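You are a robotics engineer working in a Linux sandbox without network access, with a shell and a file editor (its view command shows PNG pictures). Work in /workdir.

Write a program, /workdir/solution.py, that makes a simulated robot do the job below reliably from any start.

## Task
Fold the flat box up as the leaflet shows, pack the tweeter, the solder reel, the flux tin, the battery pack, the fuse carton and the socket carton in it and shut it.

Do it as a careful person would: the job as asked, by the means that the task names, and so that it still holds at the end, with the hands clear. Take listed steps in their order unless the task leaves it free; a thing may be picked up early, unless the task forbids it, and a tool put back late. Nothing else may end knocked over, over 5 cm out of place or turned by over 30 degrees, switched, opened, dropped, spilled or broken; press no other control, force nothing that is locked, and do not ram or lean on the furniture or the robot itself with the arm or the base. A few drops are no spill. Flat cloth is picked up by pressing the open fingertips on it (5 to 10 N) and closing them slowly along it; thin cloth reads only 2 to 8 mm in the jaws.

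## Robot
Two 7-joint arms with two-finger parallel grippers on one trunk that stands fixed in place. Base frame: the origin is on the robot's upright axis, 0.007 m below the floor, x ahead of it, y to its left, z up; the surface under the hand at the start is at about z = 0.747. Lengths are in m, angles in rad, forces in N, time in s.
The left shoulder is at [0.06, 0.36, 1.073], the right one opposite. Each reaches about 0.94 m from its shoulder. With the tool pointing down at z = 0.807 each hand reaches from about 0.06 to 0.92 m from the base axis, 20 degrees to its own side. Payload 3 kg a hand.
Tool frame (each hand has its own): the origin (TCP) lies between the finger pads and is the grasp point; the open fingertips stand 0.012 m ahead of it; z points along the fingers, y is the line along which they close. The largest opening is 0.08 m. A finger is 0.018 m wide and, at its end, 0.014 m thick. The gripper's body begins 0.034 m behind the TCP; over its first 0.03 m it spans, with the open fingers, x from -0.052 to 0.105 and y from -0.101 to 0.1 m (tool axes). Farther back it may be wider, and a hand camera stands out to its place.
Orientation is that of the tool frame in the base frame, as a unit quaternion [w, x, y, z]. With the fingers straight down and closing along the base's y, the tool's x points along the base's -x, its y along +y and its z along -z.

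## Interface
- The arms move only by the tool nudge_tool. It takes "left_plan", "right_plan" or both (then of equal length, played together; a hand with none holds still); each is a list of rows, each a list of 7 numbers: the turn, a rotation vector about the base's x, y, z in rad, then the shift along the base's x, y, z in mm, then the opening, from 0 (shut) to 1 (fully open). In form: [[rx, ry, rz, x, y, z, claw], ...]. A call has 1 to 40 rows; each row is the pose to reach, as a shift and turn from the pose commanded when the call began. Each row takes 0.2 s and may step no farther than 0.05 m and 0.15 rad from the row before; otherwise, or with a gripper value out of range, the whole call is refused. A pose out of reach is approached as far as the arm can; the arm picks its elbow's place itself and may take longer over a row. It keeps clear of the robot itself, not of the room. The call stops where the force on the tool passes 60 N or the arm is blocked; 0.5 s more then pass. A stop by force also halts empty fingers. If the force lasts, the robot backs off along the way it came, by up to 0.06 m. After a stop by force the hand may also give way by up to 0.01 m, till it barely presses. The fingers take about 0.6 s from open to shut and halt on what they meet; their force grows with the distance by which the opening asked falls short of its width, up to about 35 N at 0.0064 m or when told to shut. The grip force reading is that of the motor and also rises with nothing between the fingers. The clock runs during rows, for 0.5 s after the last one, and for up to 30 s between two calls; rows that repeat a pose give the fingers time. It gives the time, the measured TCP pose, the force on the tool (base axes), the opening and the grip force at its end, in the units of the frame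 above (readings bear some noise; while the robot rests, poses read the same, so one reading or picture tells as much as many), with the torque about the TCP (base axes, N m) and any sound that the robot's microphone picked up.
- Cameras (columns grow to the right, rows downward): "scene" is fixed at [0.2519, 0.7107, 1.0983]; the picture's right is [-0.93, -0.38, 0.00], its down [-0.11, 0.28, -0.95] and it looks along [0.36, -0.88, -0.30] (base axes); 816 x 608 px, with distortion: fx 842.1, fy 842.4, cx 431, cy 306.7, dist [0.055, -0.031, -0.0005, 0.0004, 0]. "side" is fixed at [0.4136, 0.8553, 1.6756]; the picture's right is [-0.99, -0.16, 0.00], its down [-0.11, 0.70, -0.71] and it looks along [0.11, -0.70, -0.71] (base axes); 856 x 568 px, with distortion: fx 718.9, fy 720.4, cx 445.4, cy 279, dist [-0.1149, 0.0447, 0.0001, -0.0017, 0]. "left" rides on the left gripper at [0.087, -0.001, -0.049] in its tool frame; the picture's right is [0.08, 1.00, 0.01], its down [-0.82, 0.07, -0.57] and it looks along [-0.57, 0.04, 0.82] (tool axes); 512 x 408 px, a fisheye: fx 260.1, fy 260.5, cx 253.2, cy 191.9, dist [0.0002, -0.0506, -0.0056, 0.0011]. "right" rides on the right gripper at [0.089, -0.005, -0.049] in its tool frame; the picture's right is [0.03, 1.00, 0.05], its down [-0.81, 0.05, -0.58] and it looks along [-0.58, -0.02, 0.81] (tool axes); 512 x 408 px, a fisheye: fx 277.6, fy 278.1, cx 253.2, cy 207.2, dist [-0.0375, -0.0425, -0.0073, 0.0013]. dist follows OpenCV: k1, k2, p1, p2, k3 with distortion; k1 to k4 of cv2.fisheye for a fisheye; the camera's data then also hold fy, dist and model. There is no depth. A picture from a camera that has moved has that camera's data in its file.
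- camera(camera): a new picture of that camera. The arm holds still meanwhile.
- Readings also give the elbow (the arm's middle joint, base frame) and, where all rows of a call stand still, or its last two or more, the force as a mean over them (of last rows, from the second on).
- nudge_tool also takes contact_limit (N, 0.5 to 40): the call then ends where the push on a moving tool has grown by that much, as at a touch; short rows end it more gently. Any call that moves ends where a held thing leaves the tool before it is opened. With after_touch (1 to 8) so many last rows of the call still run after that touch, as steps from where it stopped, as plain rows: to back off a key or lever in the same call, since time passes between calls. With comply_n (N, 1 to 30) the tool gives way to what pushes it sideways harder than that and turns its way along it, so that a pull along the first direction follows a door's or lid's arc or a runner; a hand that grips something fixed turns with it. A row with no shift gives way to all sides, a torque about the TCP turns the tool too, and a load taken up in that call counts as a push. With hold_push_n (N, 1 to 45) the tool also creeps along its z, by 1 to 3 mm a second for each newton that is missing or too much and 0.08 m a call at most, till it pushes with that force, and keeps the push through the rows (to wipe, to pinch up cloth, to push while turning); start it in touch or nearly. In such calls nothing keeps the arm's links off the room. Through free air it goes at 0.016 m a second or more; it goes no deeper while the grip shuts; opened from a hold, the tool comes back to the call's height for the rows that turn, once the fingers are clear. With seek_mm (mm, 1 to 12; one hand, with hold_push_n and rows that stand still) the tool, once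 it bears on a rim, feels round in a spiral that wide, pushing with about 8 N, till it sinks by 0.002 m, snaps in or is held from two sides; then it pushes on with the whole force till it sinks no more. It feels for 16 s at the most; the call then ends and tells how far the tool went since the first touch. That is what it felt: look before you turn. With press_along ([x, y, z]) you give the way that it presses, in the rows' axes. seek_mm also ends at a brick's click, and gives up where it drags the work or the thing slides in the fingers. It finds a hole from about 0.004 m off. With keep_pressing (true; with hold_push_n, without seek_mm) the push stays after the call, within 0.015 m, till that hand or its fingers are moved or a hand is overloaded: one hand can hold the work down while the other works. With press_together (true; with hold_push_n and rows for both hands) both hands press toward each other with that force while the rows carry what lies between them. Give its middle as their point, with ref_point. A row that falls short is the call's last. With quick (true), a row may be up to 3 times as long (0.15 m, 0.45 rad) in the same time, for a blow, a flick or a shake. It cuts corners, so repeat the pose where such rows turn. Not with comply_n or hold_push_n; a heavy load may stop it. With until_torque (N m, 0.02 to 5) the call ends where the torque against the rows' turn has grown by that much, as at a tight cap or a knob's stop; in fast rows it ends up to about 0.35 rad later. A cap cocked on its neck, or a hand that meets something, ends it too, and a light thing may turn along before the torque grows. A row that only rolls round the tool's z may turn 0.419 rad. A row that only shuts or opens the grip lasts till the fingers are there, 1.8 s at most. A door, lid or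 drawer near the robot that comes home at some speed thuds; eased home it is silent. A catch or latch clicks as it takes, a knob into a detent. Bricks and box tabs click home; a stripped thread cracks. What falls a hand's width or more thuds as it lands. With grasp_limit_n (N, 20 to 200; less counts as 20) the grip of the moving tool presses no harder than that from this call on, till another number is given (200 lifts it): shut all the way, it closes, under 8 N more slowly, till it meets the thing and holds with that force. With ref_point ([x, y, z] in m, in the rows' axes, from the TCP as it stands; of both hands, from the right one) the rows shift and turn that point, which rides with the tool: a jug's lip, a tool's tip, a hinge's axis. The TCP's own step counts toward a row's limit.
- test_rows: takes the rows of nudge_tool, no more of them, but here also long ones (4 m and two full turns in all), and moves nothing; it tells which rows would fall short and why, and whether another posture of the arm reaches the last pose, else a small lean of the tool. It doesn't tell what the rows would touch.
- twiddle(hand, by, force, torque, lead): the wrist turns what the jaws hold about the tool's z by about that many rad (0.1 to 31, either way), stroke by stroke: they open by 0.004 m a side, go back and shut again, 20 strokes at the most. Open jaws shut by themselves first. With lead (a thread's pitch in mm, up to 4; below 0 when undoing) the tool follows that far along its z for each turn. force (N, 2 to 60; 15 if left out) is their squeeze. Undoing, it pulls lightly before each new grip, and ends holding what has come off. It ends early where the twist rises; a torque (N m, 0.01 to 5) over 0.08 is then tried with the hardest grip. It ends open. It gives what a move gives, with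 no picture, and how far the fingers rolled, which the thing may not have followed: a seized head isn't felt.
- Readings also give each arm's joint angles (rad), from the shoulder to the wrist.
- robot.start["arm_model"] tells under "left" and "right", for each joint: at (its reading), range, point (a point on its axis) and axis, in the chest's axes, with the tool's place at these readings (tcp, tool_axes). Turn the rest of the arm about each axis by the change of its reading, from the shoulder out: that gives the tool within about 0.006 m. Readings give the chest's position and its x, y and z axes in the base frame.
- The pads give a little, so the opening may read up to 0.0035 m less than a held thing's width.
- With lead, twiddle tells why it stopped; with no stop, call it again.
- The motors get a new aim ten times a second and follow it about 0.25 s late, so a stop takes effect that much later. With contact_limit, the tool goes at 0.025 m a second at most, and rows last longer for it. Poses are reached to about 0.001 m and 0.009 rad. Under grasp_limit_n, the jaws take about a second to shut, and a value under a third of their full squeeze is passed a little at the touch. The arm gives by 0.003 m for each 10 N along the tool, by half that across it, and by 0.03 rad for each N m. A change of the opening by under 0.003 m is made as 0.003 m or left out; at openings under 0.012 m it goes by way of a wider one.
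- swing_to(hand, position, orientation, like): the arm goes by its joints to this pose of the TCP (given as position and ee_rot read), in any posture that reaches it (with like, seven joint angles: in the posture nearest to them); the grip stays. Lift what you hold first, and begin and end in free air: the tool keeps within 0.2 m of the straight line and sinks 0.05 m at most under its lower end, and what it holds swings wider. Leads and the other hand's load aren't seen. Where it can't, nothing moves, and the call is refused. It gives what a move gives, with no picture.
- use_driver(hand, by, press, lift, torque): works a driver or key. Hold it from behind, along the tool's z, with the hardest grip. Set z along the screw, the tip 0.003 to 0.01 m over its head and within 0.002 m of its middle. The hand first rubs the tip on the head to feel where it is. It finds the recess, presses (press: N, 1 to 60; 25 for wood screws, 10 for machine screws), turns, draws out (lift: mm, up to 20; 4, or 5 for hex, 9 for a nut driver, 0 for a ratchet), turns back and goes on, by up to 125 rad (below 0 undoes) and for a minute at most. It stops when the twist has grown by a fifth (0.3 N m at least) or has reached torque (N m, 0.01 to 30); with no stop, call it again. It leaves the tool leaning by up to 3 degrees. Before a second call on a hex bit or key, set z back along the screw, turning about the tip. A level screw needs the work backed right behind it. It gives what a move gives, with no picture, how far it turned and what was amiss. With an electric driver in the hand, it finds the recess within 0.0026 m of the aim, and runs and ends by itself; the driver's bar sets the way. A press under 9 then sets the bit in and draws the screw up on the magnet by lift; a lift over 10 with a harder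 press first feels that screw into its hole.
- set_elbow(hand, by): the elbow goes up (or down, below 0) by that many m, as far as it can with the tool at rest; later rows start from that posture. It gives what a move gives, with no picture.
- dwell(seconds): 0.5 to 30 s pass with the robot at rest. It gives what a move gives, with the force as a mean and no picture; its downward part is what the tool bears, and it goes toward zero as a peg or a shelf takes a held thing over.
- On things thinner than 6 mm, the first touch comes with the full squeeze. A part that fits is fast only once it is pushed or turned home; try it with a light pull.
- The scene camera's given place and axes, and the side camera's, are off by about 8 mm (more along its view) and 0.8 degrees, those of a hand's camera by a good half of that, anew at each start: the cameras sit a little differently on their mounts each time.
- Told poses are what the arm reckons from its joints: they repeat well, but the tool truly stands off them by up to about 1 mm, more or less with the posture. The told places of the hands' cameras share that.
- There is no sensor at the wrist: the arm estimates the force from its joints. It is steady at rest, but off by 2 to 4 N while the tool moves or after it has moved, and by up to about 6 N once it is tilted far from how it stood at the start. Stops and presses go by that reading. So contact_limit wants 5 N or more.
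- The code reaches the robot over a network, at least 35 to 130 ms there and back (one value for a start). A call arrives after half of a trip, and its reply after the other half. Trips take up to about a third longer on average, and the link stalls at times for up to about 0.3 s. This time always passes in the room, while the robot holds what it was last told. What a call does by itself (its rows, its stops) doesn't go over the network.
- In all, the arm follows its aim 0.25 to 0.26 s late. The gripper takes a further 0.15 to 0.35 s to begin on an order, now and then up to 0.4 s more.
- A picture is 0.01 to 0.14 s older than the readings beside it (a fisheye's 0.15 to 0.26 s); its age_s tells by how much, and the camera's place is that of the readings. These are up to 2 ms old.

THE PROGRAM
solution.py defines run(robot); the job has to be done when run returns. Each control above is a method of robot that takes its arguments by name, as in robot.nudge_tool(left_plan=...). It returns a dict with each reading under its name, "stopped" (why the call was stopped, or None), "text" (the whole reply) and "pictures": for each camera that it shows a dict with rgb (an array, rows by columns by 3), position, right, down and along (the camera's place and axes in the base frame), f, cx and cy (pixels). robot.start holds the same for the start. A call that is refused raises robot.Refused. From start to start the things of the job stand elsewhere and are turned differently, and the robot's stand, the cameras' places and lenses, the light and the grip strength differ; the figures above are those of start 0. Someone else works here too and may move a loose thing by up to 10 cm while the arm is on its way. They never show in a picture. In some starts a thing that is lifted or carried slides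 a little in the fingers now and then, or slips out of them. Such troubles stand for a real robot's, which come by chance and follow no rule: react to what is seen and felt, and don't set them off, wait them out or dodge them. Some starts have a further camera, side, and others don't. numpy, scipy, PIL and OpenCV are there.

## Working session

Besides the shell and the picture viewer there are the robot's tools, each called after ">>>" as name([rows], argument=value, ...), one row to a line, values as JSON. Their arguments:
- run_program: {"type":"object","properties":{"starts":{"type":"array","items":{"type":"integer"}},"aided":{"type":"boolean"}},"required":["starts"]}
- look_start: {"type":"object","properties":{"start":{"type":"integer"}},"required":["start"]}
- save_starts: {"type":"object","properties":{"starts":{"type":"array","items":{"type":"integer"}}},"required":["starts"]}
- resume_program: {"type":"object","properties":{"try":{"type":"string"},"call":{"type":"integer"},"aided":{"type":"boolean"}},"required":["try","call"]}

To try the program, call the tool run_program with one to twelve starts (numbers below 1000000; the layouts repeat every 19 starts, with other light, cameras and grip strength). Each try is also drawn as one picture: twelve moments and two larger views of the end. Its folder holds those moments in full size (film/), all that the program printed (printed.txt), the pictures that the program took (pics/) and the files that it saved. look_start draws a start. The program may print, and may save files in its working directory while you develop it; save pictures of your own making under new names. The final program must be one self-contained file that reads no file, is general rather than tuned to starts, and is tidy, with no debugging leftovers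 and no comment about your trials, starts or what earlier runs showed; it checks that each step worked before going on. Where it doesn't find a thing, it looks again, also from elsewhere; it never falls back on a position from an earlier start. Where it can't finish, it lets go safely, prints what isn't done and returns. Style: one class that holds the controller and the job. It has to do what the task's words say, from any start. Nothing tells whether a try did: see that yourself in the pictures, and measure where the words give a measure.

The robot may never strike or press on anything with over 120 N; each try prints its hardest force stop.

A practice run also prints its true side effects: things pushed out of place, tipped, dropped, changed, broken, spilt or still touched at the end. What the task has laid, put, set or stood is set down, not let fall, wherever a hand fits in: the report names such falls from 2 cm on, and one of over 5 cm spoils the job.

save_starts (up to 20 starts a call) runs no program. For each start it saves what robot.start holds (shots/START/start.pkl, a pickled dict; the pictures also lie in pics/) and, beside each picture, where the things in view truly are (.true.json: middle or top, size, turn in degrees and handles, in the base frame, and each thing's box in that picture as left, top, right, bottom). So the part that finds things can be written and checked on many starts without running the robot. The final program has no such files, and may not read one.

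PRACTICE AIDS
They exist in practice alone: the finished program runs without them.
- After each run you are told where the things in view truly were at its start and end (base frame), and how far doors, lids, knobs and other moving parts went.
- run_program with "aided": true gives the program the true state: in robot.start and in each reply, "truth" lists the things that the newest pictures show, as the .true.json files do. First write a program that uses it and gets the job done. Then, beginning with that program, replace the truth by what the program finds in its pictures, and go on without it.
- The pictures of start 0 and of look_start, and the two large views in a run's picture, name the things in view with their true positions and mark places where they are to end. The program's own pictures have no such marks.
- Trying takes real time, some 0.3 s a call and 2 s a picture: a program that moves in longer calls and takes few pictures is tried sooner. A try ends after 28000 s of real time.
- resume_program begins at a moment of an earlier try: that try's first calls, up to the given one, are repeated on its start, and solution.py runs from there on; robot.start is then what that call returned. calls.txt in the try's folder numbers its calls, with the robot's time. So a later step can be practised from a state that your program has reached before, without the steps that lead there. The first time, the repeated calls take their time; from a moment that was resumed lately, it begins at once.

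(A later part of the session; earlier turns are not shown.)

```bash
cd /workdir/dev && cat job.py
```

```text
from geo import *


# ---------------------------------------------------------------- poses of a hand
# A pose is (the place between the fingertips, the tool's axes, the opening).

TIP = 12.0  # from the TCP to the fingertips
FINGER = 13.5  # from a finger's pad to its back
NARROW, WIDE = 22, 80
SHOULDERS = {'left': np.array([60, 360, 0]), 'right': np.array([60, -360, 0])}
ELBOW_Y = {'left': 480, 'right': -340}

# sway and twist of a finger whose corners take turns to bite an edge and to raise it
WALK = [(0, 10), (10, 10), (10, 0), (10, -10), (-10, -10), (-10, 0), (-10, 10), (0, 10)]


def facing(heading, lean_x=0, lean_y=0):
    """Tool axes with the fingers down: where the camera's side heads, and how the hand leans toward x and y."""
    return turn(Y, lean_x) @ turn(X, -lean_y) @ turn(Z, heading) @ np.diag([1.0, -1, -1])


def pose_to_base(frame, pose):
    tip, tool, gap = pose
    axes = axes_of(frame)
    return to_base(frame, tip), axes @ tool * [1, np.linalg.det(axes), 1], gap


def raised(pose, by):
    return pose[0] + by * Z, *pose[1:]


def opened(pose, gap):
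    return *pose[:2], gap


def turn_between(a, b):
    return Rotation.from_matrix(b[1] @ a[1].T).as_rotvec()


def blend(a, b, share):
    return a[0] + (b[0] - a[0]) * share, turn(turn_between(a, b), np.degrees(share)) @ a[1], a[2] + (b[2] - a[2]) * share


def tcp_of(pose):
    return pose[0] - TIP * pose[1][:, 2]


def pusher(heading, through=(0, 0, 0), finger=1, usual_sway=0):
    """Poses that set one finger's back against the box, by its distance out from a point and its height."""
    upright = facing(heading)
    along, inward = upright[:, 0], finger * upright[:, 1]

    def pose(out, z, gap=WIDE, lean=0, sway=usual_sway, twist=0):
        tool = turn(np.cross(along, inward), twist) @ turn(np.cross(Z, inward), lean) @ turn(np.cross(along, Z), sway) @ upright
        return through - out * inward + z * Z - finger * (FINGER + gap / 2) * tool[:, 1], tool, gap

    return pose


def on_face(crease, radius, angle):
    """Distance out and height of a point on the outer face of a panel that is folded by this angle."""
    return crease + radius * cosd(angle) + CARD / 2 * sind(angle), radius * sind(angle) + CARD / 2 * (1 - cosd(angle))


def on_lid(back, lid, along, inside):
    """y and z of a point that rides on the lid."""
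    slope = back + lid
    return (81.5 + 45 * cosd(back) + along * cosd(slope) - inside * sind(slope),
            CARD / 2 + 45 * sind(back) + along * sind(slope) + inside * cosd(slope))


def on_front_wall(tilt=0):
    """A grip on the front wall that tilts the box over its front edge."""
    return -83 * Y + turn(X, tilt) @ [0, 5, 22], turn(X, tilt) @ facing(0), 0


def pushing(y, z, lean, x=0):
    """The fingertips push along y at this place, while the hand leans away."""
    tool = facing(90 * np.sign(lean), 0, lean)
    return np.array([x, y, z]) + 9 * tool[:, 0], tool, WIDE


def at_lid_end(slope, length, depth):
    """A finger bears the lid's end at this slope. It must not drag downward, which would bend the lid and not the back wall."""
    lid, slant = np.interp(slope, (0, 60, 117), (0, 24, 35)), min(18, 90 - slope)
    y, z = on_lid(slope - lid, lid, length, -CARD / 2)
    return pushing(y - 3 - depth * sind(slant), max(z - depth * cosd(slant), 10), 18, -100)


def at_near_wing(out, back, lid):
    """A finger's back holds the near wing in."""
    tool = turn(Z, -20) @ facing(-90, np.interp(back + lid, (100, 150), (25, 16)))
    return np.array([out, *on_lid(back, lid, 122, 20)]) - tool @ [9, FINGER + WIDE / 2, 0], tool, WIDE


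def astride_far_wing(out, back, lid, along=122, slant=15):
    """One pad holds the far wing in, while the other fingertip bears on the lid."""
    rise = min(90, 180 - back - lid)
    across = np.array([cosd(slant), sind(slant) * sind(rise), sind(slant) * cosd(rise)])
    down = unit(across * across[2] - Z)
    tool = np.column_stack([np.cross(across, down), across, down])
    bearing = np.array([WIDE * cosd(slant) - out, *on_lid(back, lid, along, -CARD / 2)])
    return bearing + tool @ [9, -WIDE / 2, 0], tool, WIDE


def on_top(lid, along=55):
    """A fingertip holds the lid down at this bend."""
    return astride_far_wing(105, 90, lid, along, 0)


def room(obstacles, pose):
    """How far the hand stays from the obstacles, which are given by points on their tops."""
    tip, tool, gap = pose
    near = obstacles[(np.linalg.norm((obstacles - tip)[:, :2], axis=1) < 180) & (obstacles[:, 2] > tip[2] - .5)]
    points = (np.concatenate([np.minimum(near, [np.inf, np.inf, tip[2] + up]) for up in (15, 55, 130)]) - tip) @ tool
    points[:, 1] = abs(points[:, 1])
    blocks = [((-9, gap / 2, -46), (9, gap / 2 + FINGER, 0)), ((-10, gap / 2, -46), (10, gap / 2 + 28, -28)),
              ((-32, 0, -300), (32, 101, -46)), ((-55, 0, -300), (114, 35, -46))]
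    return min(np.linalg.norm(points - np.clip(points, *block), axis=1).min(initial=99) for block in blocks)


def arm_points(model, joints):
    """Three points that ride on the tool, and the elbow, for these joint angles."""
    points = np.array(model['tcp']) + np.eye(3) / 5
    for k in range(6, -1, -1):
        pivot = np.array(model['point'][k])
        points = (np.array([*points, *[pivot] * (k == 3)]) - pivot) @ turn(model['axis'][k], np.degrees(joints[k] - model['at'][k])).T + pivot
    return 1000 * points


def from_shoulder(hand, points):
    """How far these points lie from a shoulder, seen from above, and the heading back to it."""
    x, y, _ = np.moveaxis(SHOULDERS[hand] - points[..., :3], -1, 0)
    return np.hypot(x, y), np.degrees(np.arctan2(y, x))


def rim_of(frame, size):
    """Points round the top of a part, which is a disc where its length and width agree."""
    ring = np.array([[cosd(a), sind(a), 2] for a in range(0, 360, 15)])
    if size[0] != size[1]:
        ring[:, :2] /= abs(ring[:, :2]).max(1, keepdims=True)
    return to_base(frame, ring * size / 2)


# half width, least y and greatest y of the room that box and fingers need on the bench, and the hands above it
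MOVING_ZONES = [(145, -180, 322), (15, -234, 376)]
FOLDING_ZONES = MOVING_ZONES + [(200, -50, 50), (190, 170, 270)], [(272, -70, 70), (260, 150, 290), (60, -330, 470)]
SHUTTING_ZONES = [(150, -90, 330)], [(200, -150, 420)]


def within(zones, frame, points, margin):
    x, y, _ = np.moveaxis(to_frame(frame, points), -1, 0)
    return np.any([np.hypot(np.maximum(abs(x) - half, 0), y - np.clip(y, low, high)) < margin
                   for half, low, high in zones], axis=0)


# the angles between which creases come to rest
UPRIGHT = dict.fromkeys(('side+', 'side-'), (68, 100))
LATCHED = {**dict.fromkeys(('front', 'side+', 'side-'), (70, 110)), **dict.fromkeys(('top', 'inner', 'front ear+', 'front ear-'), (40, 140))}
SHUT = dict.fromkeys(('back', 'lid', 'flap', 'wing+', 'wing-'), (80, 100))

ATTEMPTS = 7
IN_REACH = np.array([600, 0, 740, 180.0])  # the middle of the region that is searched for the blank
ROUGH_SIZE = np.array([56, 56, 23])  # holds any part, however it is turned
# where each part is to lie in the box, and the heading that keeps the fingers clear of the ears there
SLOTS = {'tweeter': (0, 42, 0), 'solder reel': (-50, 40, -35), 'flux tin': (50, 40, 35),
         'battery pack': (0, -22, 0), 'fuse carton': (59, -22, 0), 'socket carton': (-59, -22, 0)}


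class Job:
    """Folds the box, packs it and shuts it. Lengths are in mm and angles in degrees.

    In the box's frame, y points to the lid and x to the robot. The fore hand is the one at the front wall,
    the aft hand the one at the lid. A step that goes wrong raises RuntimeError.
    """

    def __init__(self, robot):
        self.robot, self.reply, self.arms = robot, robot.start, robot.start['arm_model']
        self.aim = {hand: self.measured(hand) for hand in HANDS}
        self.heard, self.made, self.lid_height = '', False, np.inf
        self.seats = {hand: np.zeros(6) for hand in HANDS}
        self.whites = {hand: np.ones(3) for hand in HANDS}
        self.fore, self.aft = HANDS
        self.box = IN_REACH.copy()
        self.station = self.bench = self.wood = self.heights = None
        self.angles = dict.fromkeys(PANELS, 0.0)
        self.views, self.parts, self.at_hand = [], {}, {}

    # ------------------------------------------------------------ controller

    def measured(self, hand):
        w, *xyz = self.reply[hand + '_ee_rot']
        tool = Rotation.from_quat([*xyz, w]).as_matrix()
        return 1000 * np.array(self.reply[hand + '_position']) + TIP * tool[:, 2], tool, 1000 * self.reply[hand + '_finger_gap']

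    def move(self, ways, step=40, **options):
        """Takes the hands, in time with each other, through their poses in the base frame; step is a row's length."""
        rows, last, self.views = [], self.aim, []
        for k in range(max(map(len, ways.values()))):
            goal = {hand: way[min(k, len(way) - 1)] for hand, way in ways.items()}
            count = max(max(np.linalg.norm(goal[hand][0] - last[hand][0]) / step,
                            np.linalg.norm(turn_between(last[hand], goal[hand])) / .145) for hand in ways)
            rows += [{hand: blend(last[hand], goal[hand], share) for hand in ways}
                     for share in np.linspace(0, 1, int(count - 1e-6) + 2)[1:]]
            last = goal
        for first in range(0, len(rows), 40):
            part = rows[first:first + 40]
            plans = {hand + '_plan': [np.r_[turn_between(self.aim[hand], row[hand]), tcp_of(row[hand]) - tcp_of(self.aim[hand]),
                                            np.clip(row[hand][2] / WIDE, 0, 1)].tolist() for row in part] for hand in ways}
            self.reply = self.robot.nudge_tool(**plans, **options)
            self.aim.update(part[-1])
            self.heard += ''.join(line for line in self.reply['text'].splitlines() if line.startswith('heard'))
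            if self.reply['stopped'] or 'out of reach' in self.reply['text']:
                self.aim = {hand: opened(self.measured(hand), self.aim[hand][2]) for hand in HANDS}
                raise RuntimeError(self.reply['stopped'] or 'out of reach')

    def work(self, ways, step=40, **options):
        """As move, with the poses in the box's frame."""
        self.move({hand: [pose_to_base(self.box, pose) for pose in way] for hand, way in ways.items()}, step, **options)

    def lower(self, poses):
        """Lowers the hands to their poses, feeling for anything in the way."""
        self.move({hand: [raised(pose, 28)] for hand, pose in poses.items()}, 11)
        self.move({hand: [pose] for hand, pose in poses.items()}, 5, contact_limit=12)

    def hover(self, poses):
        """Brings the hands over their poses, clear of the work."""
        self.move({hand: [raised(pose, self.box[2] + 95 - pose[0][2])] for hand, pose in poses.items()})
        for hand in poses:
            self.tuck_elbow(hand)

    def come_down(self, poses):
        """Brings the hands from above to these poses in the box's frame."""
        poses = {hand: pose_to_base(self.box, pose) for hand, pose in poses.items()}
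        self.hover(poses)
        self.lower(poses)

    def rise(self):
        """Lets go and lifts both hands straight up, clear of the work."""
        self.move({hand: [raised(opened(pose, min(self.measured(hand)[2] + 10, WIDE)), by)
                          for by in (0, 0, 0, max(self.box[2] + 110 - pose[0][2], 0))]
                   for hand, pose in self.aim.items()}, 12, grasp_limit_n=200)

    def spread(self, hand):
        self.move({hand: [opened(self.aim[hand], WIDE)] * 6})

    def tuck_elbow(self, hand):
        """In free air, brings an elbow back to where it keeps off the other arm and the wall; in stages, lest the hand stray."""
        def misfit(angles):
            *points, elbow = arm_points(self.arms[hand], angles)
            return np.r_[(points - held).ravel(), (elbow[1] - ELBOW_Y[hand]) / 100, (angles - plain)[:5:2]]

        joints = np.array(self.reply[hand + '_joint angles'])
        held, plain = arm_points(self.arms[hand], joints)[:3], np.array([.2, .4, .1, 2.2, 0, .6, joints[6]])
        goal = least_squares(misfit, plain, ftol=1e-3).x
        *xyz, w = Rotation.from_matrix(self.aim[hand][1]).as_quat().tolist()
        for like in np.linspace(joints, goal, int(abs(goal - joints).max() / .45 + 1.35))[1:]:
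            self.reply = self.robot.swing_to(hand=hand, position=(tcp_of(self.aim[hand]) / 1000).tolist(),
                                             orientation=[w, *xyz], like=like.tolist())

    def wait(self, seconds):
        self.reply = self.robot.dwell(seconds=seconds)

    def achieve(self, task, step, *arguments):
        """Repeats a step, which looks before it acts, till it finds that nothing is left for it to do."""
        for _ in range(ATTEMPTS):
            try:
                if step(*arguments):
                    return
            except (RuntimeError, ValueError, self.robot.Refused) as setback:
                print(f'Setback in {task}: {setback}')
                self.back_off()
        raise TimeoutError(task)

    def back_off(self):
        with suppress(RuntimeError, self.robot.Refused):
            self.rise()
        for hand in HANDS:
            with suppress(self.robot.Refused):
                self.tuck_elbow(hand)

    def look_from(self, poses):
        self.move({hand: [pose] * 3 for hand, pose in poses.items()})
        views = []
        for hand in poses:
            pose = self.measured(hand)
            picture = self.robot.camera(camera=hand)['pictures'][hand]
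            views.append({**make_view(picture, tcp_of(pose), *pose[1:], self.seats[hand]), 'white': self.whites[hand]})
        for hand in poses:
            self.tuck_elbow(hand)
        return views

    # ------------------------------------------------------------ finding things

    def look_around(self):
        views = []
        for x, y, z, heading, tilt in ((450, 300, 1070, 0, 15), (600, 270, 1050, 25, 20), (520, 170, 1020, -65, 5)):
            views += self.look_from({hand: (np.array([x, s * y, z]), turn(Z, s * heading) @ facing(180, tilt), WIDE)
                                     for hand, s in zip(HANDS, (1, -1))})
        return views

    def gauge_height(self):
        """Feels for the blank's top with both hands."""
        heights = []
        poses = {self.fore: (np.array([0, -115, 14]), facing(0), 0), self.aft: (np.array([-60, 200, 14]), facing(0), 0)}
        self.come_down(poses)
        for depth in range(3, 34, 3):
            self.work({hand: [raised(pose, -depth)] for hand, pose in poses.items()})
            for hand in list(poses):
                if self.measured(hand)[0][2] > self.aim[hand][0][2] + 2.5:
                    heights.append(self.measured(hand)[0][2] - CARD)
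                    del poses[hand]
            if not poses:
                self.box[2] = np.mean(heights)
                return self.rise()
        raise RuntimeError('the blank was not felt')
< truncated lines 317-572 >
... arm flexes.
        """
        edge, flex = crease + length, np.clip(280 / length, 3, 5.5)
        bite = 2 * flex
        self.come_down({hand: pose(edge + 8, 4, NARROW)})
        self.work({hand: [pose(edge + 8, -1, NARROW, 4, 0), pose(edge - 6, -1, NARROW, 4, 0), pose(edge - 6, 2, NARROW, 0, 0)]}, 4)
        for _ in range(3 if length < 50 else 2):
            self.work({hand: [pose(edge - bite + abs(twist) / 10, 2, NARROW, sway=sway + tilt, twist=twist) for sway, twist in WALK]})
            bite += np.clip(2 * (flex - np.linalg.norm((self.measured(hand)[0] - self.aim[hand][0])[:2])), 0, flex / 2)
        arc = [pose(crease + length * cosd(angle) - np.interp(angle, (20, 48), (bite, 7.5)),
                    max(2, length * sind(angle) - 6 - length / 45), NARROW, sway=0)
               for angle in (0, 14, *range(20, top, 10), top)]
        self.work({hand: arc}, max(3, length / 14))

    def side_pusher(self, hand, y, stagger=0, swivel=0):
        """The left hand takes the near side and the right hand the far one; they lean apart, for their wrists to pass."""
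        mirror, s = (1 if each == 'left' else -1 for each in (self.fore, hand))
        return pusher(mirror * (swivel - 90 * s), (y - mirror * s * stagger) * Y, mirror, -13)

    def fold_side(self, s, y, crease, length):
        """Folds up a side wall or a wing with one hand, while the other holds the blank down across from it."""
        hand, other = HANDS[::s]
        push, hold = self.side_pusher(hand, y, 28), self.side_pusher(other, y, 48, 20)(52, CARD + 1, lean=2.5)
        ready = {each: [self.side_pusher(each, y, 70)(135 - gap / 2, 90, gap)] for each, gap in ((hand, NARROW), (other, WIDE))}
        self.work(ready)
        for each in HANDS:
            self.tuck_elbow(each)
        self.pin(other, hold, 28)
        self.raise_edge(hand, push, crease, length, tilt=-3)
        self.spread(hand)
        self.work({hand: [push(crease + 33, length - 14, NARROW)] * 3}, 8)
        self.work({hand: [push(crease + 35, 55, NARROW)] + ready[hand], other: [raised(hold, 55)] + ready[other]}, 20)

    def set_sides(self):
        """Bends both side walls far over, so that they spring back upright."""
        push = {hand: self.side_pusher(hand, 0) for hand in HANDS}
        self.come_down({hand: pose(139, 25, NARROW) for hand, pose in push.items()})
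        self.work({hand: [pose(120, 26, NARROW), pose(88, 26)] for hand, pose in push.items()}, 5)
        self.work({hand: [pose(*on_face(96.5, 36, angle), lean=-6) for angle in (135, 144, 153)] for hand, pose in push.items()}, 5)
        self.wait(4)
        self.work({hand: [pose(76, 52, lean=-6), pose(90, 95)] for hand, pose in push.items()}, 10)

    def pin_floor(self):
        self.pin(self.aft, (np.array([0, 60, CARD + 2]), facing(90, 0, 14), WIDE))

    def pin_front_wall(self, x):
        self.pin(self.fore, (np.array([x, -78, 50]), facing(-90, 0, -14), WIDE))

    def grip_front_wall(self):
        self.come_down({self.fore: opened(on_front_wall(), 30)})
        self.work({self.fore: [on_front_wall()] * 4}, grasp_limit_n=25)
        if not 5 < self.measured(self.fore)[2] < 14:
            raise RuntimeError('the front wall was missed')

    def fold_ear(self, name, top):
        """Swings an ear in with the shut fingers, far enough that it springs back square."""
        s, end, _ = np.sign(CREASES[name][0])
        hand = self.fore if end < 0 else self.aft
        hinge = np.array([s * (98.5 - 1.5 * end), end * 78.4, 24])

        def pose(angle, off=0):
            along, behind = np.array([-s * sind(angle), end * cosd(angle), 0]), np.array([s * cosd(angle), end * sind(angle), 0])
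            off += 4.5 + 11 * abs(cosd(angle)) + 6 * abs(sind(angle))
            return hinge + 42 * along + off * behind, facing(90 * end, 0, 10 * end), 0

        self.keep_station()
        if end < 0:
            self.pin_floor()
        else:
            self.pin_front_wall(-20 * s)
        self.come_down({hand: pose(0, 8)})
        self.work({hand: [pose(angle) for angle in np.linspace(0, top, 11)]}, 12)
        self.wait(4)
        self.work({hand: [pose(angle) for angle in np.linspace(top, 70, 5)] + [raised(pose(70), 60)]}, 20)
        self.rise()
        view, = self.look_from({hand: pose_to_base(self.box, ((60 * s, 100 * end, 135), facing(90 * end, 0, 10 * end), WIDE))})
        self.angles[name] = ear_angle(view, self.box, self.angles, name)
        return self.angles[name] > top / 2

    def lock_front(self):
        """The front wall is locked once it is seen to stand and both of its tabs have been heard to click."""
        return self.crease(LATCHED, self.fold_front) and self.heard.count('click') > 1

    def fold_front(self):
        """Raises the front wall, rolls the inner wall over the ears and presses its tabs home."""
        push = pusher(0, finger=-1)
        self.pin_floor()
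        if self.angles['front'] < 25:
            self.raise_edge(self.fore, push, 81.5, 95.5, 68)
            way = [push(out, z, lean=lean) for out, z, lean in (
                (79, 86, 0), (62, 84, 0), (52, 75, 0), (51, 66, -4), (46, 57, -8), (42, 50, -10), (36, 48, -10))]
        else:
            self.come_down({self.fore: push(41, 51, lean=-18)})
            way = [push(20, 64, lean=-18), push(8, 66, 66, -18), push(36, 55, 36, -18), push(36, 48, 36, -10)]
        self.work({self.fore: way}, 6)
        self.work({self.aft: [((0, 70, 20), facing(90, 0, 14), WIDE), ((0, 200, 100), facing(90), WIDE)]}, 15)
        for out, z, lean, sway in ((49.5, 36, -5, 0), (49, 20, 0, 0), (54, 11, 0, 6), (60, 8, 0, 10), (66, 10, 0, 13)):
            self.squeeze([push(out - FINGER, z, 84.5 - out, lean, sway)])
        grip = np.array([0, -78, 13]), facing(0, -15), 0
        self.squeeze([grip] * 6)
        for depth in (6, 10, 13, 15, 17, 19, 21, 23):
            if self.heard.count('click') < 2:
                self.squeeze([raised(grip, -depth)])
        self.squeeze([raised(grip, -2)])
        self.squeeze([opened(grip, WIDE), raised(opened(grip, WIDE), 25)])
        self.rise()

    def squeeze(self, way):
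        """Moves the fore hand slowly about the double wall, whose giving way reads as a lost grip."""
        for _ in range(3):
            try:
                return self.work({self.fore: way}, 4)
            except RuntimeError as stop:
                if 'left the tool' not in str(stop):
                    raise

    def fold_back(self):
        """Raises the back wall. The box is tilted for a moment, for a finger to get under the flat lid's end."""
        arc = [at_lid_end(slope, 192.5, 31 - slope / 8) for slope in range(27, 118, 9)]
        self.grip_front_wall()
        self.come_down({self.aft: pushing(330, 57, 18, -100)})
        self.work({self.fore: [on_front_wall(tilt) for tilt in range(0, 15, 2)]})
        self.work({self.aft: [pushing(295, 57, 18, -100)]}, 10)
        self.work({self.fore: [on_front_wall(tilt) for tilt in range(14, -1, -2)] + [raised(on_front_wall(), -4)]})
        self.work({self.aft: arc}, 12)
        self.work({self.aft: arc[:1:-1] + [raised(arc[2], 100)]}, 20)
        self.rise()

    def lay_out_lid(self):
        """Lays the lid on the bench again, for its wings and flap."""
        push = pusher(0, -45 * X)
        arc = [push(radius * cosd(angle) - 25.5, CARD + radius * sind(angle)) for angle, radius in (
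            (80, 212), (65, 208), (50, 200), (35, 192), (20, 190), (8, 190), (2, 190))]
        self.work({self.aft: [push(10, 255)]})
        self.pin_front_wall(0)
        self.work({self.aft: arc}, 20)
        self.work({self.aft: [push(164.5, 1)]}, 4)
        self.wait(4)
        self.work({self.aft: arc[-2:2:-1]}, 20)
        self.rise()

    def fold_flap(self):
        """Bends the lid's flap far over, so that it springs back square."""
        push, hold = pusher(0, -35 * X), (np.array([-10, 150, CARD + 2]), facing(-90, 0, -12), WIDE)
        self.work({self.aft: [push(327, 120, NARROW)]})
        self.tuck_elbow(self.aft)
        self.pin(self.fore, hold)
        self.raise_edge(self.aft, push, 279.6, 39.4)
        self.spread(self.aft)
        arc = [push(*on_face(279.6, 31, angle)) for angle in (70, 90, 110, 125, 140, 150)]
        self.work({self.aft: [push(292, 22), *arc]}, 4)
        self.work({self.fore: [raised(hold, 20), ((-10, 120, 90), *hold[1:]), ((0, -40, 90), *hold[1:])]}, 15)
        self.work({self.aft: [push(*on_face(279.6, 31, 164))]}, 3)
        self.wait(4)
        self.work({self.aft: arc[::-1] + [push(305, 80)]}, 8)

    # ------------------------------------------------------------ packing and shutting

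    def stowed(self, name):
        """Whether a part was last seen on the box's floor, clear of the other parts and of the slots yet to be filled."""
        places = {part: to_frame(self.box, place[:3])[:2] for part, (place, _) in self.parts.items()}
        inside = {part: place for part, place in places.items() if (abs(place) < [85, 66]).all()}
        return name in inside and all(np.linalg.norm(inside[name] - inside.get(other, SLOTS[other][:2])) > (33 if other in inside else 43)
                                      for other in PARTS if other != name)

    def stow(self, name):
        hand = self.sight(name)
        if self.stowed(name):
            return True
        if self.take(hand, name):
            x, y, heading = SLOTS[name]
            z = self.aim[hand][0][2] - self.box[2] + CARD
            self.carry(hand, name, pose_to_base(self.box, ((x, y, z), facing(heading), 0)))
        else:
            self.set_aside(hand, name)

    def pack(self):
        """Packs the parts that are not seen in the box."""
        view = self.close_up(self.fore, self.box)
        missing = [name for name in PARTS if not (self.stowed(name) and self.refit(view, name, 55) and self.stowed(name))]
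        for name in missing:
            self.inspect()
            self.achieve(f'packing the {name}', self.stow, name)
        return not missing

    def shut(self):
        """Lowers the lid, with its wings and then its flap tucked in, till it lies level and hides the parts' colours."""
        self.inspect()
        floor = to_base(self.box, lattice(np.arange(-80, 81, 4), np.arange(-30, 61, 4), [18])[:, :, 0])
        if np.mean(np.ptp(np.nan_to_num(colours(self.views[0], floor)), axis=2) > .15) > .01:
            self.keep_station()
            self.tuck_wings()
        elif self.angles['back'] + self.angles['lid'] > 172 and self.lid_height < 52:
            return True
        else:
            self.work({self.aft: [raised(on_top(64), 80)]})
        self.tuck_flap()

    def tuck_wings(self):
        """Stands the lid up and swings it forward with both wings held in, till they lie between the side walls."""
        def both(*bends):
            return {self.fore: [at_near_wing(85, *bend) for bend in bends], self.aft: [astride_far_wing(85, *bend) for bend in bends]}

        arc = [at_lid_end(slope, 154.6, 17 - slope / 24) for slope in range(0, 118, 9)]
        self.grip_front_wall()
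        self.come_down({self.aft: pushing(300, 10, 18, -100)})
        self.work({self.fore: [raised(on_front_wall(), -4)]})
        self.work({self.aft: arc}, 12)
        self.angles, self.at_hand = {**self.angles, 'back': 50, 'lid': 25}, SHUT
        self.wait(4)
        self.work({self.aft: arc[:4:-1]}, 20)
        self.work({self.aft: [at_lid_end(slope, 154.6, 30) for slope in range(45, 91, 9)] + [astride_far_wing(122, 68, 30)]}, 12)
        free = opened(on_front_wall(), 30)
        self.work({self.fore: [free] * 4 + [raised(free, 50), ((0, -150, 110), facing(-90), WIDE)]}, 20, grasp_limit_n=200)
        self.tuck_elbow(self.fore)
        self.work({self.fore: [((150, -100, 120), facing(-100, 15), WIDE), at_near_wing(128, 74, 34)],
                   self.aft: [astride_far_wing(122, 68, 30), astride_far_wing(122, 74, 34)]})
        try:
            self.work(both((74, 34)), 4)
            self.work(both((92, 38), (92, 54), (90, 64)), 8)
        finally:
            apart = {self.fore: 45 * axes_of(self.box)[:, 0], self.aft: -30 * axes_of(self.box)[:, 0]}
            self.move({hand: [(tip + apart[hand], tool, gap)] for hand, (tip, tool, gap) in self.aim.items()}, 8)

    def tuck_flap(self):
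        """Guides the flap in behind the front wall, and presses the lid home."""
        self.work({self.aft: [on_top(64)]}, 10)
        self.move({self.fore: [raised(self.aim[self.fore], 50)]})
        self.work({self.fore: [pushing(-140, 135, -20)]})
        self.tuck_elbow(self.fore)
        self.work({self.fore: [pushing(-105, 82, -35), pushing(-64, 80, -35)]}, 8)
        self.work({self.fore: [pushing(-64, 61, -35)], self.aft: [on_top(75), on_top(81)]}, 4)
        self.work({self.fore: [pushing(-100, 65, -35), pushing(-215, 110, -1)]}, 20)
        self.work({self.aft: [on_top(90), on_top(89, 122), on_top(92, 122)]}, 5)
        self.wait(4)
        self.lid_height = self.measured(self.aft)[0][2] - self.box[2]
        self.rise()

    # ------------------------------------------------------------ the job

    def steps(self):
        return [('finding the box', self.survey),
                ('moving the box within reach', self.slide_box),
                ('folding the near side', self.crease, {'side+': (33, 70)}, self.fold_side, 1, 0, 96.5, 45.5),
                ('folding the far side', self.crease, {'side-': (33, 70)}, self.fold_side, -1, 0, 96.5, 45.5),
                ('setting the sides upright', self.crease, UPRIGHT, self.set_sides),
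                ('folding the near front ear', self.fold_ear, 'front ear+', 138),
                ('folding the far front ear', self.fold_ear, 'front ear-', 138),
                ('locking the front wall', self.lock_front),
                ('folding the near back ear', self.fold_ear, 'back ear+', 157),
                ('folding the far back ear', self.fold_ear, 'back ear-', 157),
                ('raising the back wall', self.crease, {'back': (25, 70), 'lid': (-10, 45)}, self.fold_back),
                ('laying out the lid', self.crease, {'back': (-10, 16), 'lid': (-6, 22)}, self.lay_out_lid),
                ('folding the near wing', self.crease, {'wing+': (40, 72)}, self.fold_side, 1, 220, 92, 38),
                ('folding the far wing', self.crease, {'wing-': (40, 72)}, self.fold_side, -1, 220, 92, 38),
                ('folding the flap', self.crease, {'flap': (62, 125)}, self.fold_flap),
                ('packing the parts', self.pack),
                ('moving the box back', self.move_back),
                ('shutting the lid', self.shut)]

    def run(self):
        steps = self.steps()
        for k, step in enumerate(steps):
            try:
                self.achieve(*step)
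            except TimeoutError as failure:
                self.back_off()
                return print(f'Gave up {failure}. Not done:', ', '.join(task for task, *_ in steps[k:]))
        print('The box is folded, packed and shut.')
```

```bash
cd /workdir/dev && sed -n 316,574p job.py
```

```text
        raise RuntimeError('the blank was not felt')

    def survey(self):
        """Finds the blank, which also serves to calibrate the cameras, and charts the bench."""
        views = self.look_around()
        self.box = find_box(views[2:], IN_REACH, self.angles, (220, 300), np.arange(-90, 270, 6))
        self.box = fit_box(views, self.box, self.angles, calibrate=True)[0]
        if agreement(views, self.box, self.angles) < .75:
            raise RuntimeError('the flat box was not found')
        self.fore, self.aft = HANDS if cosd(self.box[3]) < 0 else HANDS[::-1]
        self.gauge_height()
        self.box = fit_box(views, self.box, self.angles, calibrate=True, level=False, reaches=(6, 4, 3))[0]
        card = to_base(self.box, lattice(np.linspace(-80, 80, 9), np.linspace(-160, 260, 20), [CARD])[:, :, 0])
        for k, hand in enumerate(HANDS):
            self.whites[hand][:] = np.nanmedian([sample(view['rgb'], project(view, card)) for view in views[k::2]], axis=(0, 1, 2))
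        self.wood, self.bench, self.heights = chart_bench(views, self.box)
        self.spot_parts(views)
        for place, _ in self.parts.values():
            self.heights[(np.linalg.norm((CELLS - place[:3])[..., :2], axis=2) < 48) & (self.heights < TALL)] = 0
        self.views, self.station = views, self.work_place()
        return True

    def spot_parts(self, views, ruled_out=()):
        """Notes the rough places of the parts that were unknown or have been moved."""
        free = (morph(self.heights >= TALL, cv2.MORPH_DILATE, 9) == 0) & (to_frame(self.bench, CELLS)[..., 0] < -10)
        free &= (CELLS[..., 0] < 960) & (abs(CELLS[..., 1]) < 620)
        for place in ruled_out:
            free &= np.linalg.norm((CELLS - place[:3])[..., :2], axis=2) > 30
        for name, place in find_parts(views, self.wood, free, self.box[2]).items():
            if name not in self.parts or np.linalg.norm(self.parts[name][0][:3] - place) > 25:
                self.parts[name] = np.r_[place, 180], ROUGH_SIZE

    def inspect(self):
        """Looks at the box from both ends, for its place and for how far the fold at hand has got."""
        self.views = views = self.views or self.look_from(
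            {self.fore: pose_to_base(self.box, ((min(20, self.box[0] - 495), -140, 220), facing(-60), WIDE)),
             self.aft: pose_to_base(self.box, ((-45, 240, 240), facing(95), WIDE))})
        shapes = [{**self.angles, **{name: (1 - share) * self.angles[name] + share * np.mean(span) for name, span in self.at_hand.items()}}
                  for share in ((0, .5, .8, 1) if self.at_hand else (0,))]
        loose = list({*self.at_hand, *['lid'] * bool(self.angles['lid'])})
        for search in (False, True):
            frames = [find_box(views, self.box, shape, (128, 128), np.arange(-48, 49, 6)) if search else self.box for shape in shapes]
            for _ in range(2):
                frame, angles = max((fit_box(views, *guess, loose) for guess in zip(frames, shapes)), key=lambda fit: support(views, *fit).sum())
                frames = [frame] * len(shapes)
            if agreement(views, frame, angles) > (.5 if search else .75):
                self.box, self.angles = frame, angles
                return
        raise RuntimeError('the box was not found')

    def close_up(self, hand, place):
        """Looks down on this place from close by, with the other hand out of the way."""
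        reach, home = from_shoulder(hand, place)
        tip = to_frame(self.bench, SHOULDERS[hand] - turn(Z, home)[:, 0] * np.clip(reach + 20, 300, 760))
        tip = to_base(self.bench, [tip[0], min(tip[1], -135), 130])
        other = HANDS[hand == 'left']
        self.move({other: [(SHOULDERS[other] * .95 + [380, 0, self.box[2] + 250], facing(180), WIDE)],
                   hand: [(np.r_[self.aim[hand][0][:2], tip[2]], facing(180), WIDE)]})
        return self.look_from({hand: (tip, facing(home), WIDE)})[0]

    def refit(self, view, name, span):
        """Updates a part's frame and size, if it shows in this picture within the span of where it was."""
        others = [place for other, (place, _) in self.parts.items() if other != name]
        found = fit_part(view, name, self.parts[name][0], self.wood, others, span)
        if found:
            self.parts[name] = found
        return bool(found)

    def sight(self, name):
        """Finds a part exactly, and its neighbours: where it was, else in the box, else anywhere. Returns the hand that is over it."""
        ruled_out = []
        for _ in range(7):
            if name not in self.parts and len(ruled_out) == 1:
                self.parts[name] = self.box, ROUGH_SIZE
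            if name not in self.parts:
                self.spot_parts(self.look_around(), ruled_out)
            if name in self.parts:
                place = self.parts[name][0]
                hand = HANDS[int(place[1] < 0)]
                view = self.close_up(hand, place)
                if not self.refit(view, name, 135):
                    ruled_out.append(self.parts.pop(name)[0])
                elif np.linalg.norm(self.parts[name][0][:2] - place[:2]) < 25:
                    for other, (at, _) in self.parts.items():
                        if other != name and np.linalg.norm(at[:2] - place[:2]) < 110:
                            self.refit(view, other, 55)
                    return hand
        raise RuntimeError(f'the {name} was not found')

    def take(self, hand, name):
        """Grips a part where there is most room. Returns whether that grip is fit for packing."""
        place, size = self.parts[name]
        reach, home = from_shoulder(hand, place)
        lean = turn(turn(Z, home)[:, 1], np.interp(reach, (255, 305, 785, 865), (-14, 0, 0, 16)))
        tip = place[:3] + (1.5 if name == 'solder reel' else 5) * Z
        obstacles, grips = self.obstacles(name), []
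        for by in range(0, 360, 10 if size[0] == size[1] else 90):
            swivel, width = abs((place[3] + by - home + 180) % 360 - 180), size[int(by % 180 == 0)]
            tool = lean @ facing(place[3] + by)
            for slack in (22, 12) * bool(swivel < 100):
                grip = tip + max(abs(tool[2, 1]) * ((width + slack) / 2 + FINGER) - 4, 0) * Z, tool, width + slack
                merit = min(room(obstacles, grip), 12) + slack / 5 - swivel / 50 - 7 * (width > size[1])
                grips.append((merit, width, grip))
        _, width, grip = max(grips, key=lambda entry: entry[0])
        self.hover({hand: grip})
        self.lower({hand: grip})
        self.move({hand: [opened(grip, 0)] * 3}, grasp_limit_n=20)
        if abs(self.measured(hand)[2] + 1.5 - width) > 7:
            raise RuntimeError(f'the {name} was missed')
        return 298 < reach < 795 and width == size[1]

    def carry(self, hand, name, goal):
        """Takes the held part just over what lies between and sets it down, or back where it was if the goal is taken."""
        obstacles = self.obstacles(name)
        obstacles = obstacles[obstacles[:, 2] < self.box[2] + TALL]
        for end in (goal, self.aim[hand]):
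            way = [blend(self.aim[hand], end, share) for share in np.linspace(0, 1, int(np.linalg.norm(end[0] - self.aim[hand][0]) / 25) + 2)]
            apart = np.linalg.norm(obstacles[:, :2] - [[tip[:2]] for tip, _, _ in way], axis=2)
            levels = np.max(obstacles[:, 2] - .5 * np.maximum(apart - 55, 0), axis=1, initial=self.box[2] + 12) + 23
            way = [raised(pose, level - pose[0][2]) for pose, level in zip(way, levels)]
            try:
                self.move({hand: way[:1]}, 15)
                self.move({hand: way[1:]})
                self.lower({hand: end})
                break
            except RuntimeError as stop:
                print(f'Carrying the {name}: {stop}')
                if 'left the tool' in str(stop) or np.linalg.norm(self.aim[hand][0] - end[0]) < 10:
                    break
        self.parts[name] = np.r_[self.aim[hand][0][:2], self.box[2], 180], ROUGH_SIZE
        free = opened(self.aim[hand], self.measured(hand)[2] + 12)
        self.move({hand: [free] * 3 + [raised(free, 25)]}, 7, grasp_limit_n=200)
        self.move({hand: [raised(free, 90)]}, 20)

    def clear_away(self, name):
        def harmless():
            return name in self.parts and (self.stowed(name) or not self.in_the_way(self.parts[name][0][:3], 34))

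        if not harmless():
            hand = self.sight(name)
            if not harmless():
                self.take(hand, name)
                self.set_aside(hand, name)
                self.sight(name)
        return harmless()

    def obstacles(self, but):
        """Points on top of all that stands on the bench, but for one part."""
        return np.concatenate([(CELLS + np.multiply.outer(self.box[2] + self.heights, Z))[self.heights > 0],
                               to_base(self.box, folded(self.angles)[0] + CARD / 2 * Z),
                               *[rim_of(*part) for name, part in self.parts.items() if name != but]])

    # ------------------------------------------------------------ making room

    def clutter(self, frame, low, high):
        return within(low, frame, CELLS[self.heights > 0], 10).sum() + 5 * within(high, frame, CELLS[self.heights >= TALL], 1).sum()

    def work_place(self):
        """The frame in which both arms reach all round the blank: square to the bench, near its front edge.

        The depths on offer keep the near panels' edges well off the bench's edge, on which a fingertip would catch.
        """
        def frame(depth, y):
            edge = self.bench[0] - (y - self.bench[1]) * sind(self.bench[3]) / cosd(self.bench[3])
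            return np.array([edge + depth, y, self.box[2], self.box[3] + (self.bench[3] - self.box[3] + 90) % 180 - 90])

        def cost(place):
            reach = from_shoulder('right', to_base(place, [[-175, 0, 0], [-165, 214, 0]]))[0].max()
            return (abs(place[0] - 520) + abs(place[1] - (30 if self.fore == 'left' else -80)) + 4 * max(reach - 772, 0)
                    + self.clutter(place, *FOLDING_ZONES))

        return min((frame(depth, y) for depth in (190, 175, 160, 112, 100, 88) for y in range(-150, 111, 10)), key=cost)

    def in_the_way(self, points, margin):
        swept = [within(MOVING_ZONES, frame, points, margin) for frame in np.linspace(self.box, self.station, 12)]
        return within(FOLDING_ZONES[0], self.station, points, margin) | np.any(swept, axis=0)

    def set_aside(self, hand, name):
        """Sets the held part down on the nearest bare wood that is out of the way and leaves room to grip it."""
        taken = np.zeros(self.heights.shape, bool)
        cells = np.int32(np.round((self.obstacles(name) - CELLS[0, 0])[:, :2] / CELL))
        taken[tuple(np.clip(cells, 0, np.array(taken.shape) - 1).T)] = True
        reach, home = from_shoulder(hand, CELLS)
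        spare = np.min([CELL * ndimage.distance_transform_edt(~taken) - 62,
                        CELL * ndimage.distance_transform_edt(self.heights < TALL) - 130,
                        -to_frame(self.bench, CELLS)[..., 0] - 55, 760 - reach, reach - 300], axis=0)
        tip, tool, _ = self.aim[hand]
        cost = np.linalg.norm((CELLS - tip)[..., :2], axis=2) - 30 * np.minimum(spare, 0) + 1e4 * self.in_the_way(CELLS, 44)
        best = np.unravel_index(cost.argmin(), cost.shape)
        pitch = np.degrees(np.arcsin(tool[2, 0]))
        self.carry(hand, name, (CELLS[best] + tip[2] * Z, turn(Z, home[best]) @ facing(0, -pitch), 0))

    def slide_box(self):
        """Slides the box to its station: by the front wall once that stands, before that between a finger at each end."""
        def beside(off, z):
            return {hand: pusher(0, finger=np.sign(y))(abs(y) + off, z, NARROW, 4, sways[hand]) for hand, y in ends.items()}

        self.inspect()
        if (abs(self.box - self.station) < [8, 15, 9, 3]).all():
            return True
        for name in PARTS:
            self.achieve(f'moving the {name} aside', self.clear_away, name)
        self.inspect()
        if self.angles['front'] > 60:
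            hold = {self.fore: on_front_wall()}
            self.grip_front_wall()
        else:
            ends = {self.fore: -177, self.aft: 319}
            sways = {hand: np.interp(from_shoulder(hand, to_base(self.box, y * Y))[0], (280, 400, 700), (16, 0, -10)) for hand, y in ends.items()}
            hold = beside(-2.5, 1)
            self.come_down(beside(8, 5))
            self.work({hand: [beside(8, 1)[hand], hold[hand]] for hand in HANDS}, 4)
        frames = np.linspace(self.box, self.station, 21)
        self.move({hand: [pose_to_base(frame, pose) for frame in frames] for hand, pose in hold.items()}, 10)
        self.box = frames[-1]
        if self.aft in hold:
            self.work({hand: [beside(13, 2)[hand]] for hand in HANDS})
        self.rise()

    def move_back(self):
        """Moves the packed box to where a hand has room to lean toward the robot."""
        self.station = min((self.station + [by, 0, 0, 0] for by in (0, *range(20, 130, 10))),
                           key=lambda place: abs(place[0] - 560) + self.clutter(place, *SHUTTING_ZONES))
        return self.slide_box()

    # ------------------------------------------------------------ folding

    def pin(self, hand, pose, force=20):
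        """Holds the box down, with fingertips that touch it in this pose."""
        self.come_down({hand: raised(pose, 5)})
        unloaded = self.reply[hand + '_contact_force'][2]
        self.work({hand: [raised(pose, -9)]}, 4)
        missing = force + unloaded - self.reply[hand + '_contact_force'][2]
        if missing > 3:
            self.work({hand: [raised(pose, -9 - min(missing / 1.7, 8))]}, 4)

    def crease(self, spans, fold, *arguments):
        """Makes a fold, till its creases are seen to rest within these spans."""
        self.inspect()
        made, self.made = self.made, False
        if made and all(low < self.angles[name] < high for name, (low, high) in spans.items()):
            self.at_hand = {}
            return True
        self.keep_station()
        self.at_hand = spans
        fold(*arguments)
        self.made = True

    def keep_station(self):
        self.inspect()
        if (abs(self.box - self.station) > [25, 40, 9, 9]).any():
            self.achieve('moving the box within reach', self.slide_box)

    def raise_edge(self, hand, pose, crease, length, top=48, tilt=3):
        """Walks a flat panel's edge up the back of a finger, and swings the panel up by it.

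        Short panels need a firm push, which is gauged by how far the arm flexes.
        """
        edge, flex = crease + length, np.clip(280 / length, 3, 5.5)
```

```bash
cd /workdir/dev && cat S; cat L; cat R; cat wrap.py; ls ../runs/074_start5 | head -30
```

```text
#!/bin/bash
# short summary of runs
for d in /workdir/runs/$1*; do echo "== $(basename $d)"; sed 's/ b\[[^]]*\] y-\?[0-9]*//; s/stopped in row [0-9]* //; s/the force on the tool //; s/changed by as much.*/touch/; s/passed its limit at//; s/(the reading.*//; s/ hand)//; s/ [0-9]*s #/ #/' $d/rep.txt | tr -d "[]'" | tr -s ' ' | tr '\n' '|' ; echo; done
#!/bin/bash
awk -v a=$2 -v b=$3 '$1>=a&&$1<=b' /workdir/runs/$1/log.txt | grep -v "tuck_elbow\|lower:\|look_from" | cut -d' ' -f1,3- | sed 's/\[ /[/g; s/ g80//g' | cut -c1-150
#!/bin/bash
# R state:first:last[:split] ...  -> resume script that picks the state by the robot's clock
cat > /workdir/solution.py <<EOF
import sys; sys.path.insert(0,'/workdir/dev')
from wrap import *
def run(robot):
    job.ATTEMPTS=3
    st,a,b,*sp=min((x.split(':') for x in '$*'.split()),key=lambda x:abs(pickle.load(open(f'/workdir/runs/{x[0]}.pkl','rb'))['reply']['clock']-robot.start['clock']))
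    j=Dev(robot,st); j.split=int(sp[0]) if sp else 0
    try: j.go(int(a),int(b))
    except (RuntimeError,TimeoutError) as e: print(e)
EOF
import sys,pickle,warnings,traceback; sys.path.insert(0,'/workdir/dev'); warnings.simplefilter('ignore')
import job
from job import *
np.set_printoptions(precision=1,suppress=True,linewidth=200)
NAMES={'front wall':'front','wall top':'top','inner wall':'inner','back wall':'back','lid':'lid','lid flap':'flap'}
for a,b in(('side','side'),('front ear','front ear'),('back ear','back ear'),('lid wing','wing')): NAMES['right '+a]=b+'+'; NAMES['left '+a]=b+'-'
SH=lambda n:''.join(w[0] for w in n.split())+(n[-1] if n[-1] in'+-' else n[1])
class Proxy:
    def __init__(s,r,n): s.r=r; s.n=n; s.start=r.start; s.Refused=r.Refused; s.T={}; s.age={}; s.eat(r.start)
    def eat(s,x):
        for t in x.get('truth',[]): s.T[t['name']]=t; s.age[t['name']]=s.n
    def __getattr__(s,k):
        def f(**a):
            x=getattr(s.r,k)(**a); s.n+=1; s.eat(x)
            if 'clock' in x:
                s.clock=x['clock']; g=sys._getframe(1)
                while g.f_code.co_name in('move','work','wait','squeeze'): g=g.f_back
                j=getattr(s,'job',None); ex=[l for l in x['text'].split('\n') if not l.startswith(('left_','right_','chest','clock','left joints','right joints','stops so far'))]
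                if ex and k!='swing_to': print('  !',s.n,g.f_code.co_name,[e[:90] for e in ex],file=open('rep.txt','a'))
                if j is not None and j.box is not None:
                    j.reply=x; t=f'{s.n} {s.clock:.0f}s {g.f_code.co_name}:{g.f_lineno}'
                    for h in HANDS:
                        if h+'_plan' in a or np.linalg.norm(x[h+'_contact_force'])>8: t+=f" {h[0]}{to_frame(j.box,j.measured(h)[0]).round()} f{(np.array(x[h+'_contact_force'])@axes_of(j.box)).round()} g{x[h+'_finger_gap']*1000:.0f}"
                    open('joints.txt','a').write(repr((s.n,g.f_code.co_name,[x[h+'_joint angles'] for h in HANDS],[x[h+'_elbow'] for h in HANDS]))+'\n')
                    open('log.txt','a').write(' '.join((t+' '+j.truth()).replace('. ',' ').replace('.]',']').split())+'\n')
            return x
        return f
class Dev(Job):
    def __init__(s,robot,state=None,call=None):
        n=0; robot.start.setdefault('arm_model',pickle.load(open('/workdir/shots/0/start.pkl','rb'))['arm_model'])
        if state: n=int(state.split('/')[1]); D=pickle.load(open(f'/workdir/runs/{state}.pkl','rb')); fresh='left_position' in robot.start; robot.start.update({} if fresh else D['reply'])
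        super().__init__(Proxy(robot,n)); s.robot.job=s; s.shown={}
        if state:
            s.__dict__.update(D); s.robot.T={**D['T'],**s.robot.T}; s.robot.clock=robot.start['clock']
            s.views=[{**v,'rgb':np.float32(v['rgb']),'grey':np.float32(v['rgb']).mean(2)} for v in s.views]
            if call: s.robot.n=call; s.reply=robot.start; s.aim={h:s.measured(h) for h in HANDS}
    def true_angles(s):
        A={NAMES[n[9:]]:t['now'] for n,t in s.robot.T.items() if 'now' in t and n[9:] in NAMES}
        T,age=s.robot.T,s.robot.age; L='flat box lid'
        if age.get(L,0)>age.get('flat box back wall',0):
            b=T['flat box']; _,y,z=to_frame(np.r_[np.array(b['centre'])*1000,b['yaw']],np.array(T[L]['centre'])*1000)
            A['back']=np.degrees(np.arctan2(z,y-80.5)-np.arctan2(76.5*sind(A['lid']),45+76.5*cosd(A['lid'])))
        return A if s.fore=='left' else {k.translate({43:45,45:43}):v for k,v in A.items()}
    def truth(s):
        b=s.robot.T.get('flat box')
        if not b: return ''
        return f"b{to_frame(s.box,np.array(b['centre'])*1000).round()} y{(b['yaw']-s.box[3]+180)%360-180:.0f} "+(f"t{b['tilt']} " if b['tilt'] else '')+' '.join(f'{SH(k)}={v:.0f}' for k,v in s.true_angles().items() if abs(v-s.shown.get(k,0))>1.5 and not s.shown.update({k:v}))
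    def save(s,pre=''):
        D={k:v for k,v in s.__dict__.items() if k!='robot'}; D['tangles']=s.true_angles(); D['T']=dict(s.robot.T)
        D['views']=[{**v,'rgb':np.float16(v['rgb']),'grey':None} for v in s.views]
        D['reply']={k:v for k,v in s.reply.items() if k!='pictures'}
        pickle.dump(D,open(f'{pre}{s.robot.n}.pkl','wb'))
    def work(s,ways,*a,**k):
        if not getattr(s,'split',0): return super().work(ways,*a,**k)
        for i in range(0,max(map(len,ways.values())),s.split): super().work({h:w[i:i+s.split] or w[-1:] for h,w in ways.items()},*a,**k)
    def go(s,first=0,last=99):
        for k,(task,*a) in list(enumerate(s.steps()))[first:last]:
            try: s.achieve(task,*a)
            finally: s.report(f'#{k}')
    def inspect(s,*a,**k):
        new=not s.views
        try: return super().inspect(*a,**k)
        finally:
            if new and s.views: s.save()
    def close_up(s,hand,place):
        v=super().close_up(hand,place); s.views=[v]; s.save('c'); s.views=[]; return v
    def report(s,tag):
        A=s.true_angles(); s.__dict__.setdefault('told',{})
        print(s.robot.n,f'{s.robot.clock:.0f}s',tag,'%.2f'%agreement(s.views,s.box,s.angles),' '.join(s.truth().split()),' '.join(f'{SH(k)}={v:.0f}/{s.angles[k]:.0f}' for k,v in A.items() if abs(v-s.told.get(k,0))>2.5 and not s.told.update({k:v})),file=open('rep.txt','a'))
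        s.save()
106.pkl
120.pkl
141.pkl
168.pkl
188.pkl
202.pkl
206.pkl
222.pkl
228.pkl
26.pkl
260.pkl
275.pkl
281.pkl
297.pkl
304.pkl
323.pkl
343.pkl
369.pkl
395.pkl
422.pkl
432.pkl
452.pkl
471.pkl
495.pkl
518.pkl
539.pkl
566.pkl
574.pkl
580.pkl
592.pkl
```

```bash
cd /workdir/dev && grep -n "crack" ../runs/0[5-7]*/rep.txt | head -20; ./S 074_start5; ./L 074_start5 84 98
```

```text
../runs/074_start2/rep.txt:19:  ! 629 take ['heard: crack']
../runs/074_start2/rep.txt:20:  ! 666 take ['heard: crack']
../runs/074_start5/rep.txt:4:  ! 92 take ['heard: crack']
../runs/074_start5/rep.txt:22:  ! 526 take ['heard: crack']
== 074_start5
26 #0 1.00 | ! 32 lower (right: touch| ! 46 lower (right: touch| ! 92 take heard: crack|120 #1 1.00 |141 #2 1.00 s+=45/43|168 #3 1.00 s-=49/48| ! 177 look_from left hand out of reach, approached as far as the arm can: row 1 (row 1: the arm would meet|188 #4 0.99 s-=82/81 s+=82/81|202 #5 0.00 fe+=80/84|222 #6 0.00 fe-=79/82| ! 246 fold_front (left: the held thing left the tool; the commanded pose is now the | ! 254 fold_front heard: click, click|260 #7 0.96 in=100/90 to=79/92 fe+=90/89 fr=90/84 fe-=90/89 s-=89/86 s+=89/87|275 #8 0.00 be+=92/92|297 #9 0.00 be-=92/88|323 #10 0.89 li=8/12 ba=36/34|343 #11 0.93 li=3/3 ba=3/3|369 #12 0.93 w+=51/50|395 #13 0.92 w-=55/55|422 #14 0.92 fl=95/79 ba=6/3| ! 526 take heard: crack|574 #15 0.00 |592 #16 0.84 |625 #17 0.88 w-=88/83 li=90/89 ba=90/88 w+=88/82|
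86 close_up:372 l[76 -285 250] f[-1 -2 -0] r[178 420 130] f[-1 0 -1] b[-1 4 1] y0
89 hover:228 r[3 374 95] f[1 -0 0] g57 b[-1 4 1] y0
92 take:422 r[2 374 5] f[0 1 1] g27 b[-1 4 1] y0
93 carry:437 r[2 374 35] f[0 -1 -1] g23 b[-1 4 1] y0
94 carry:438 r[-15 420 35] f[-1 0 0] g21 b[-1 4 1] y0
97 carry:447 r[-14 421 30] f[0 -0 -2] g33 b[-1 4 1] y0
98 carry:448 r[-14 421 94] f[-1 1 -0] g33 b[-1 4 1] y0
```

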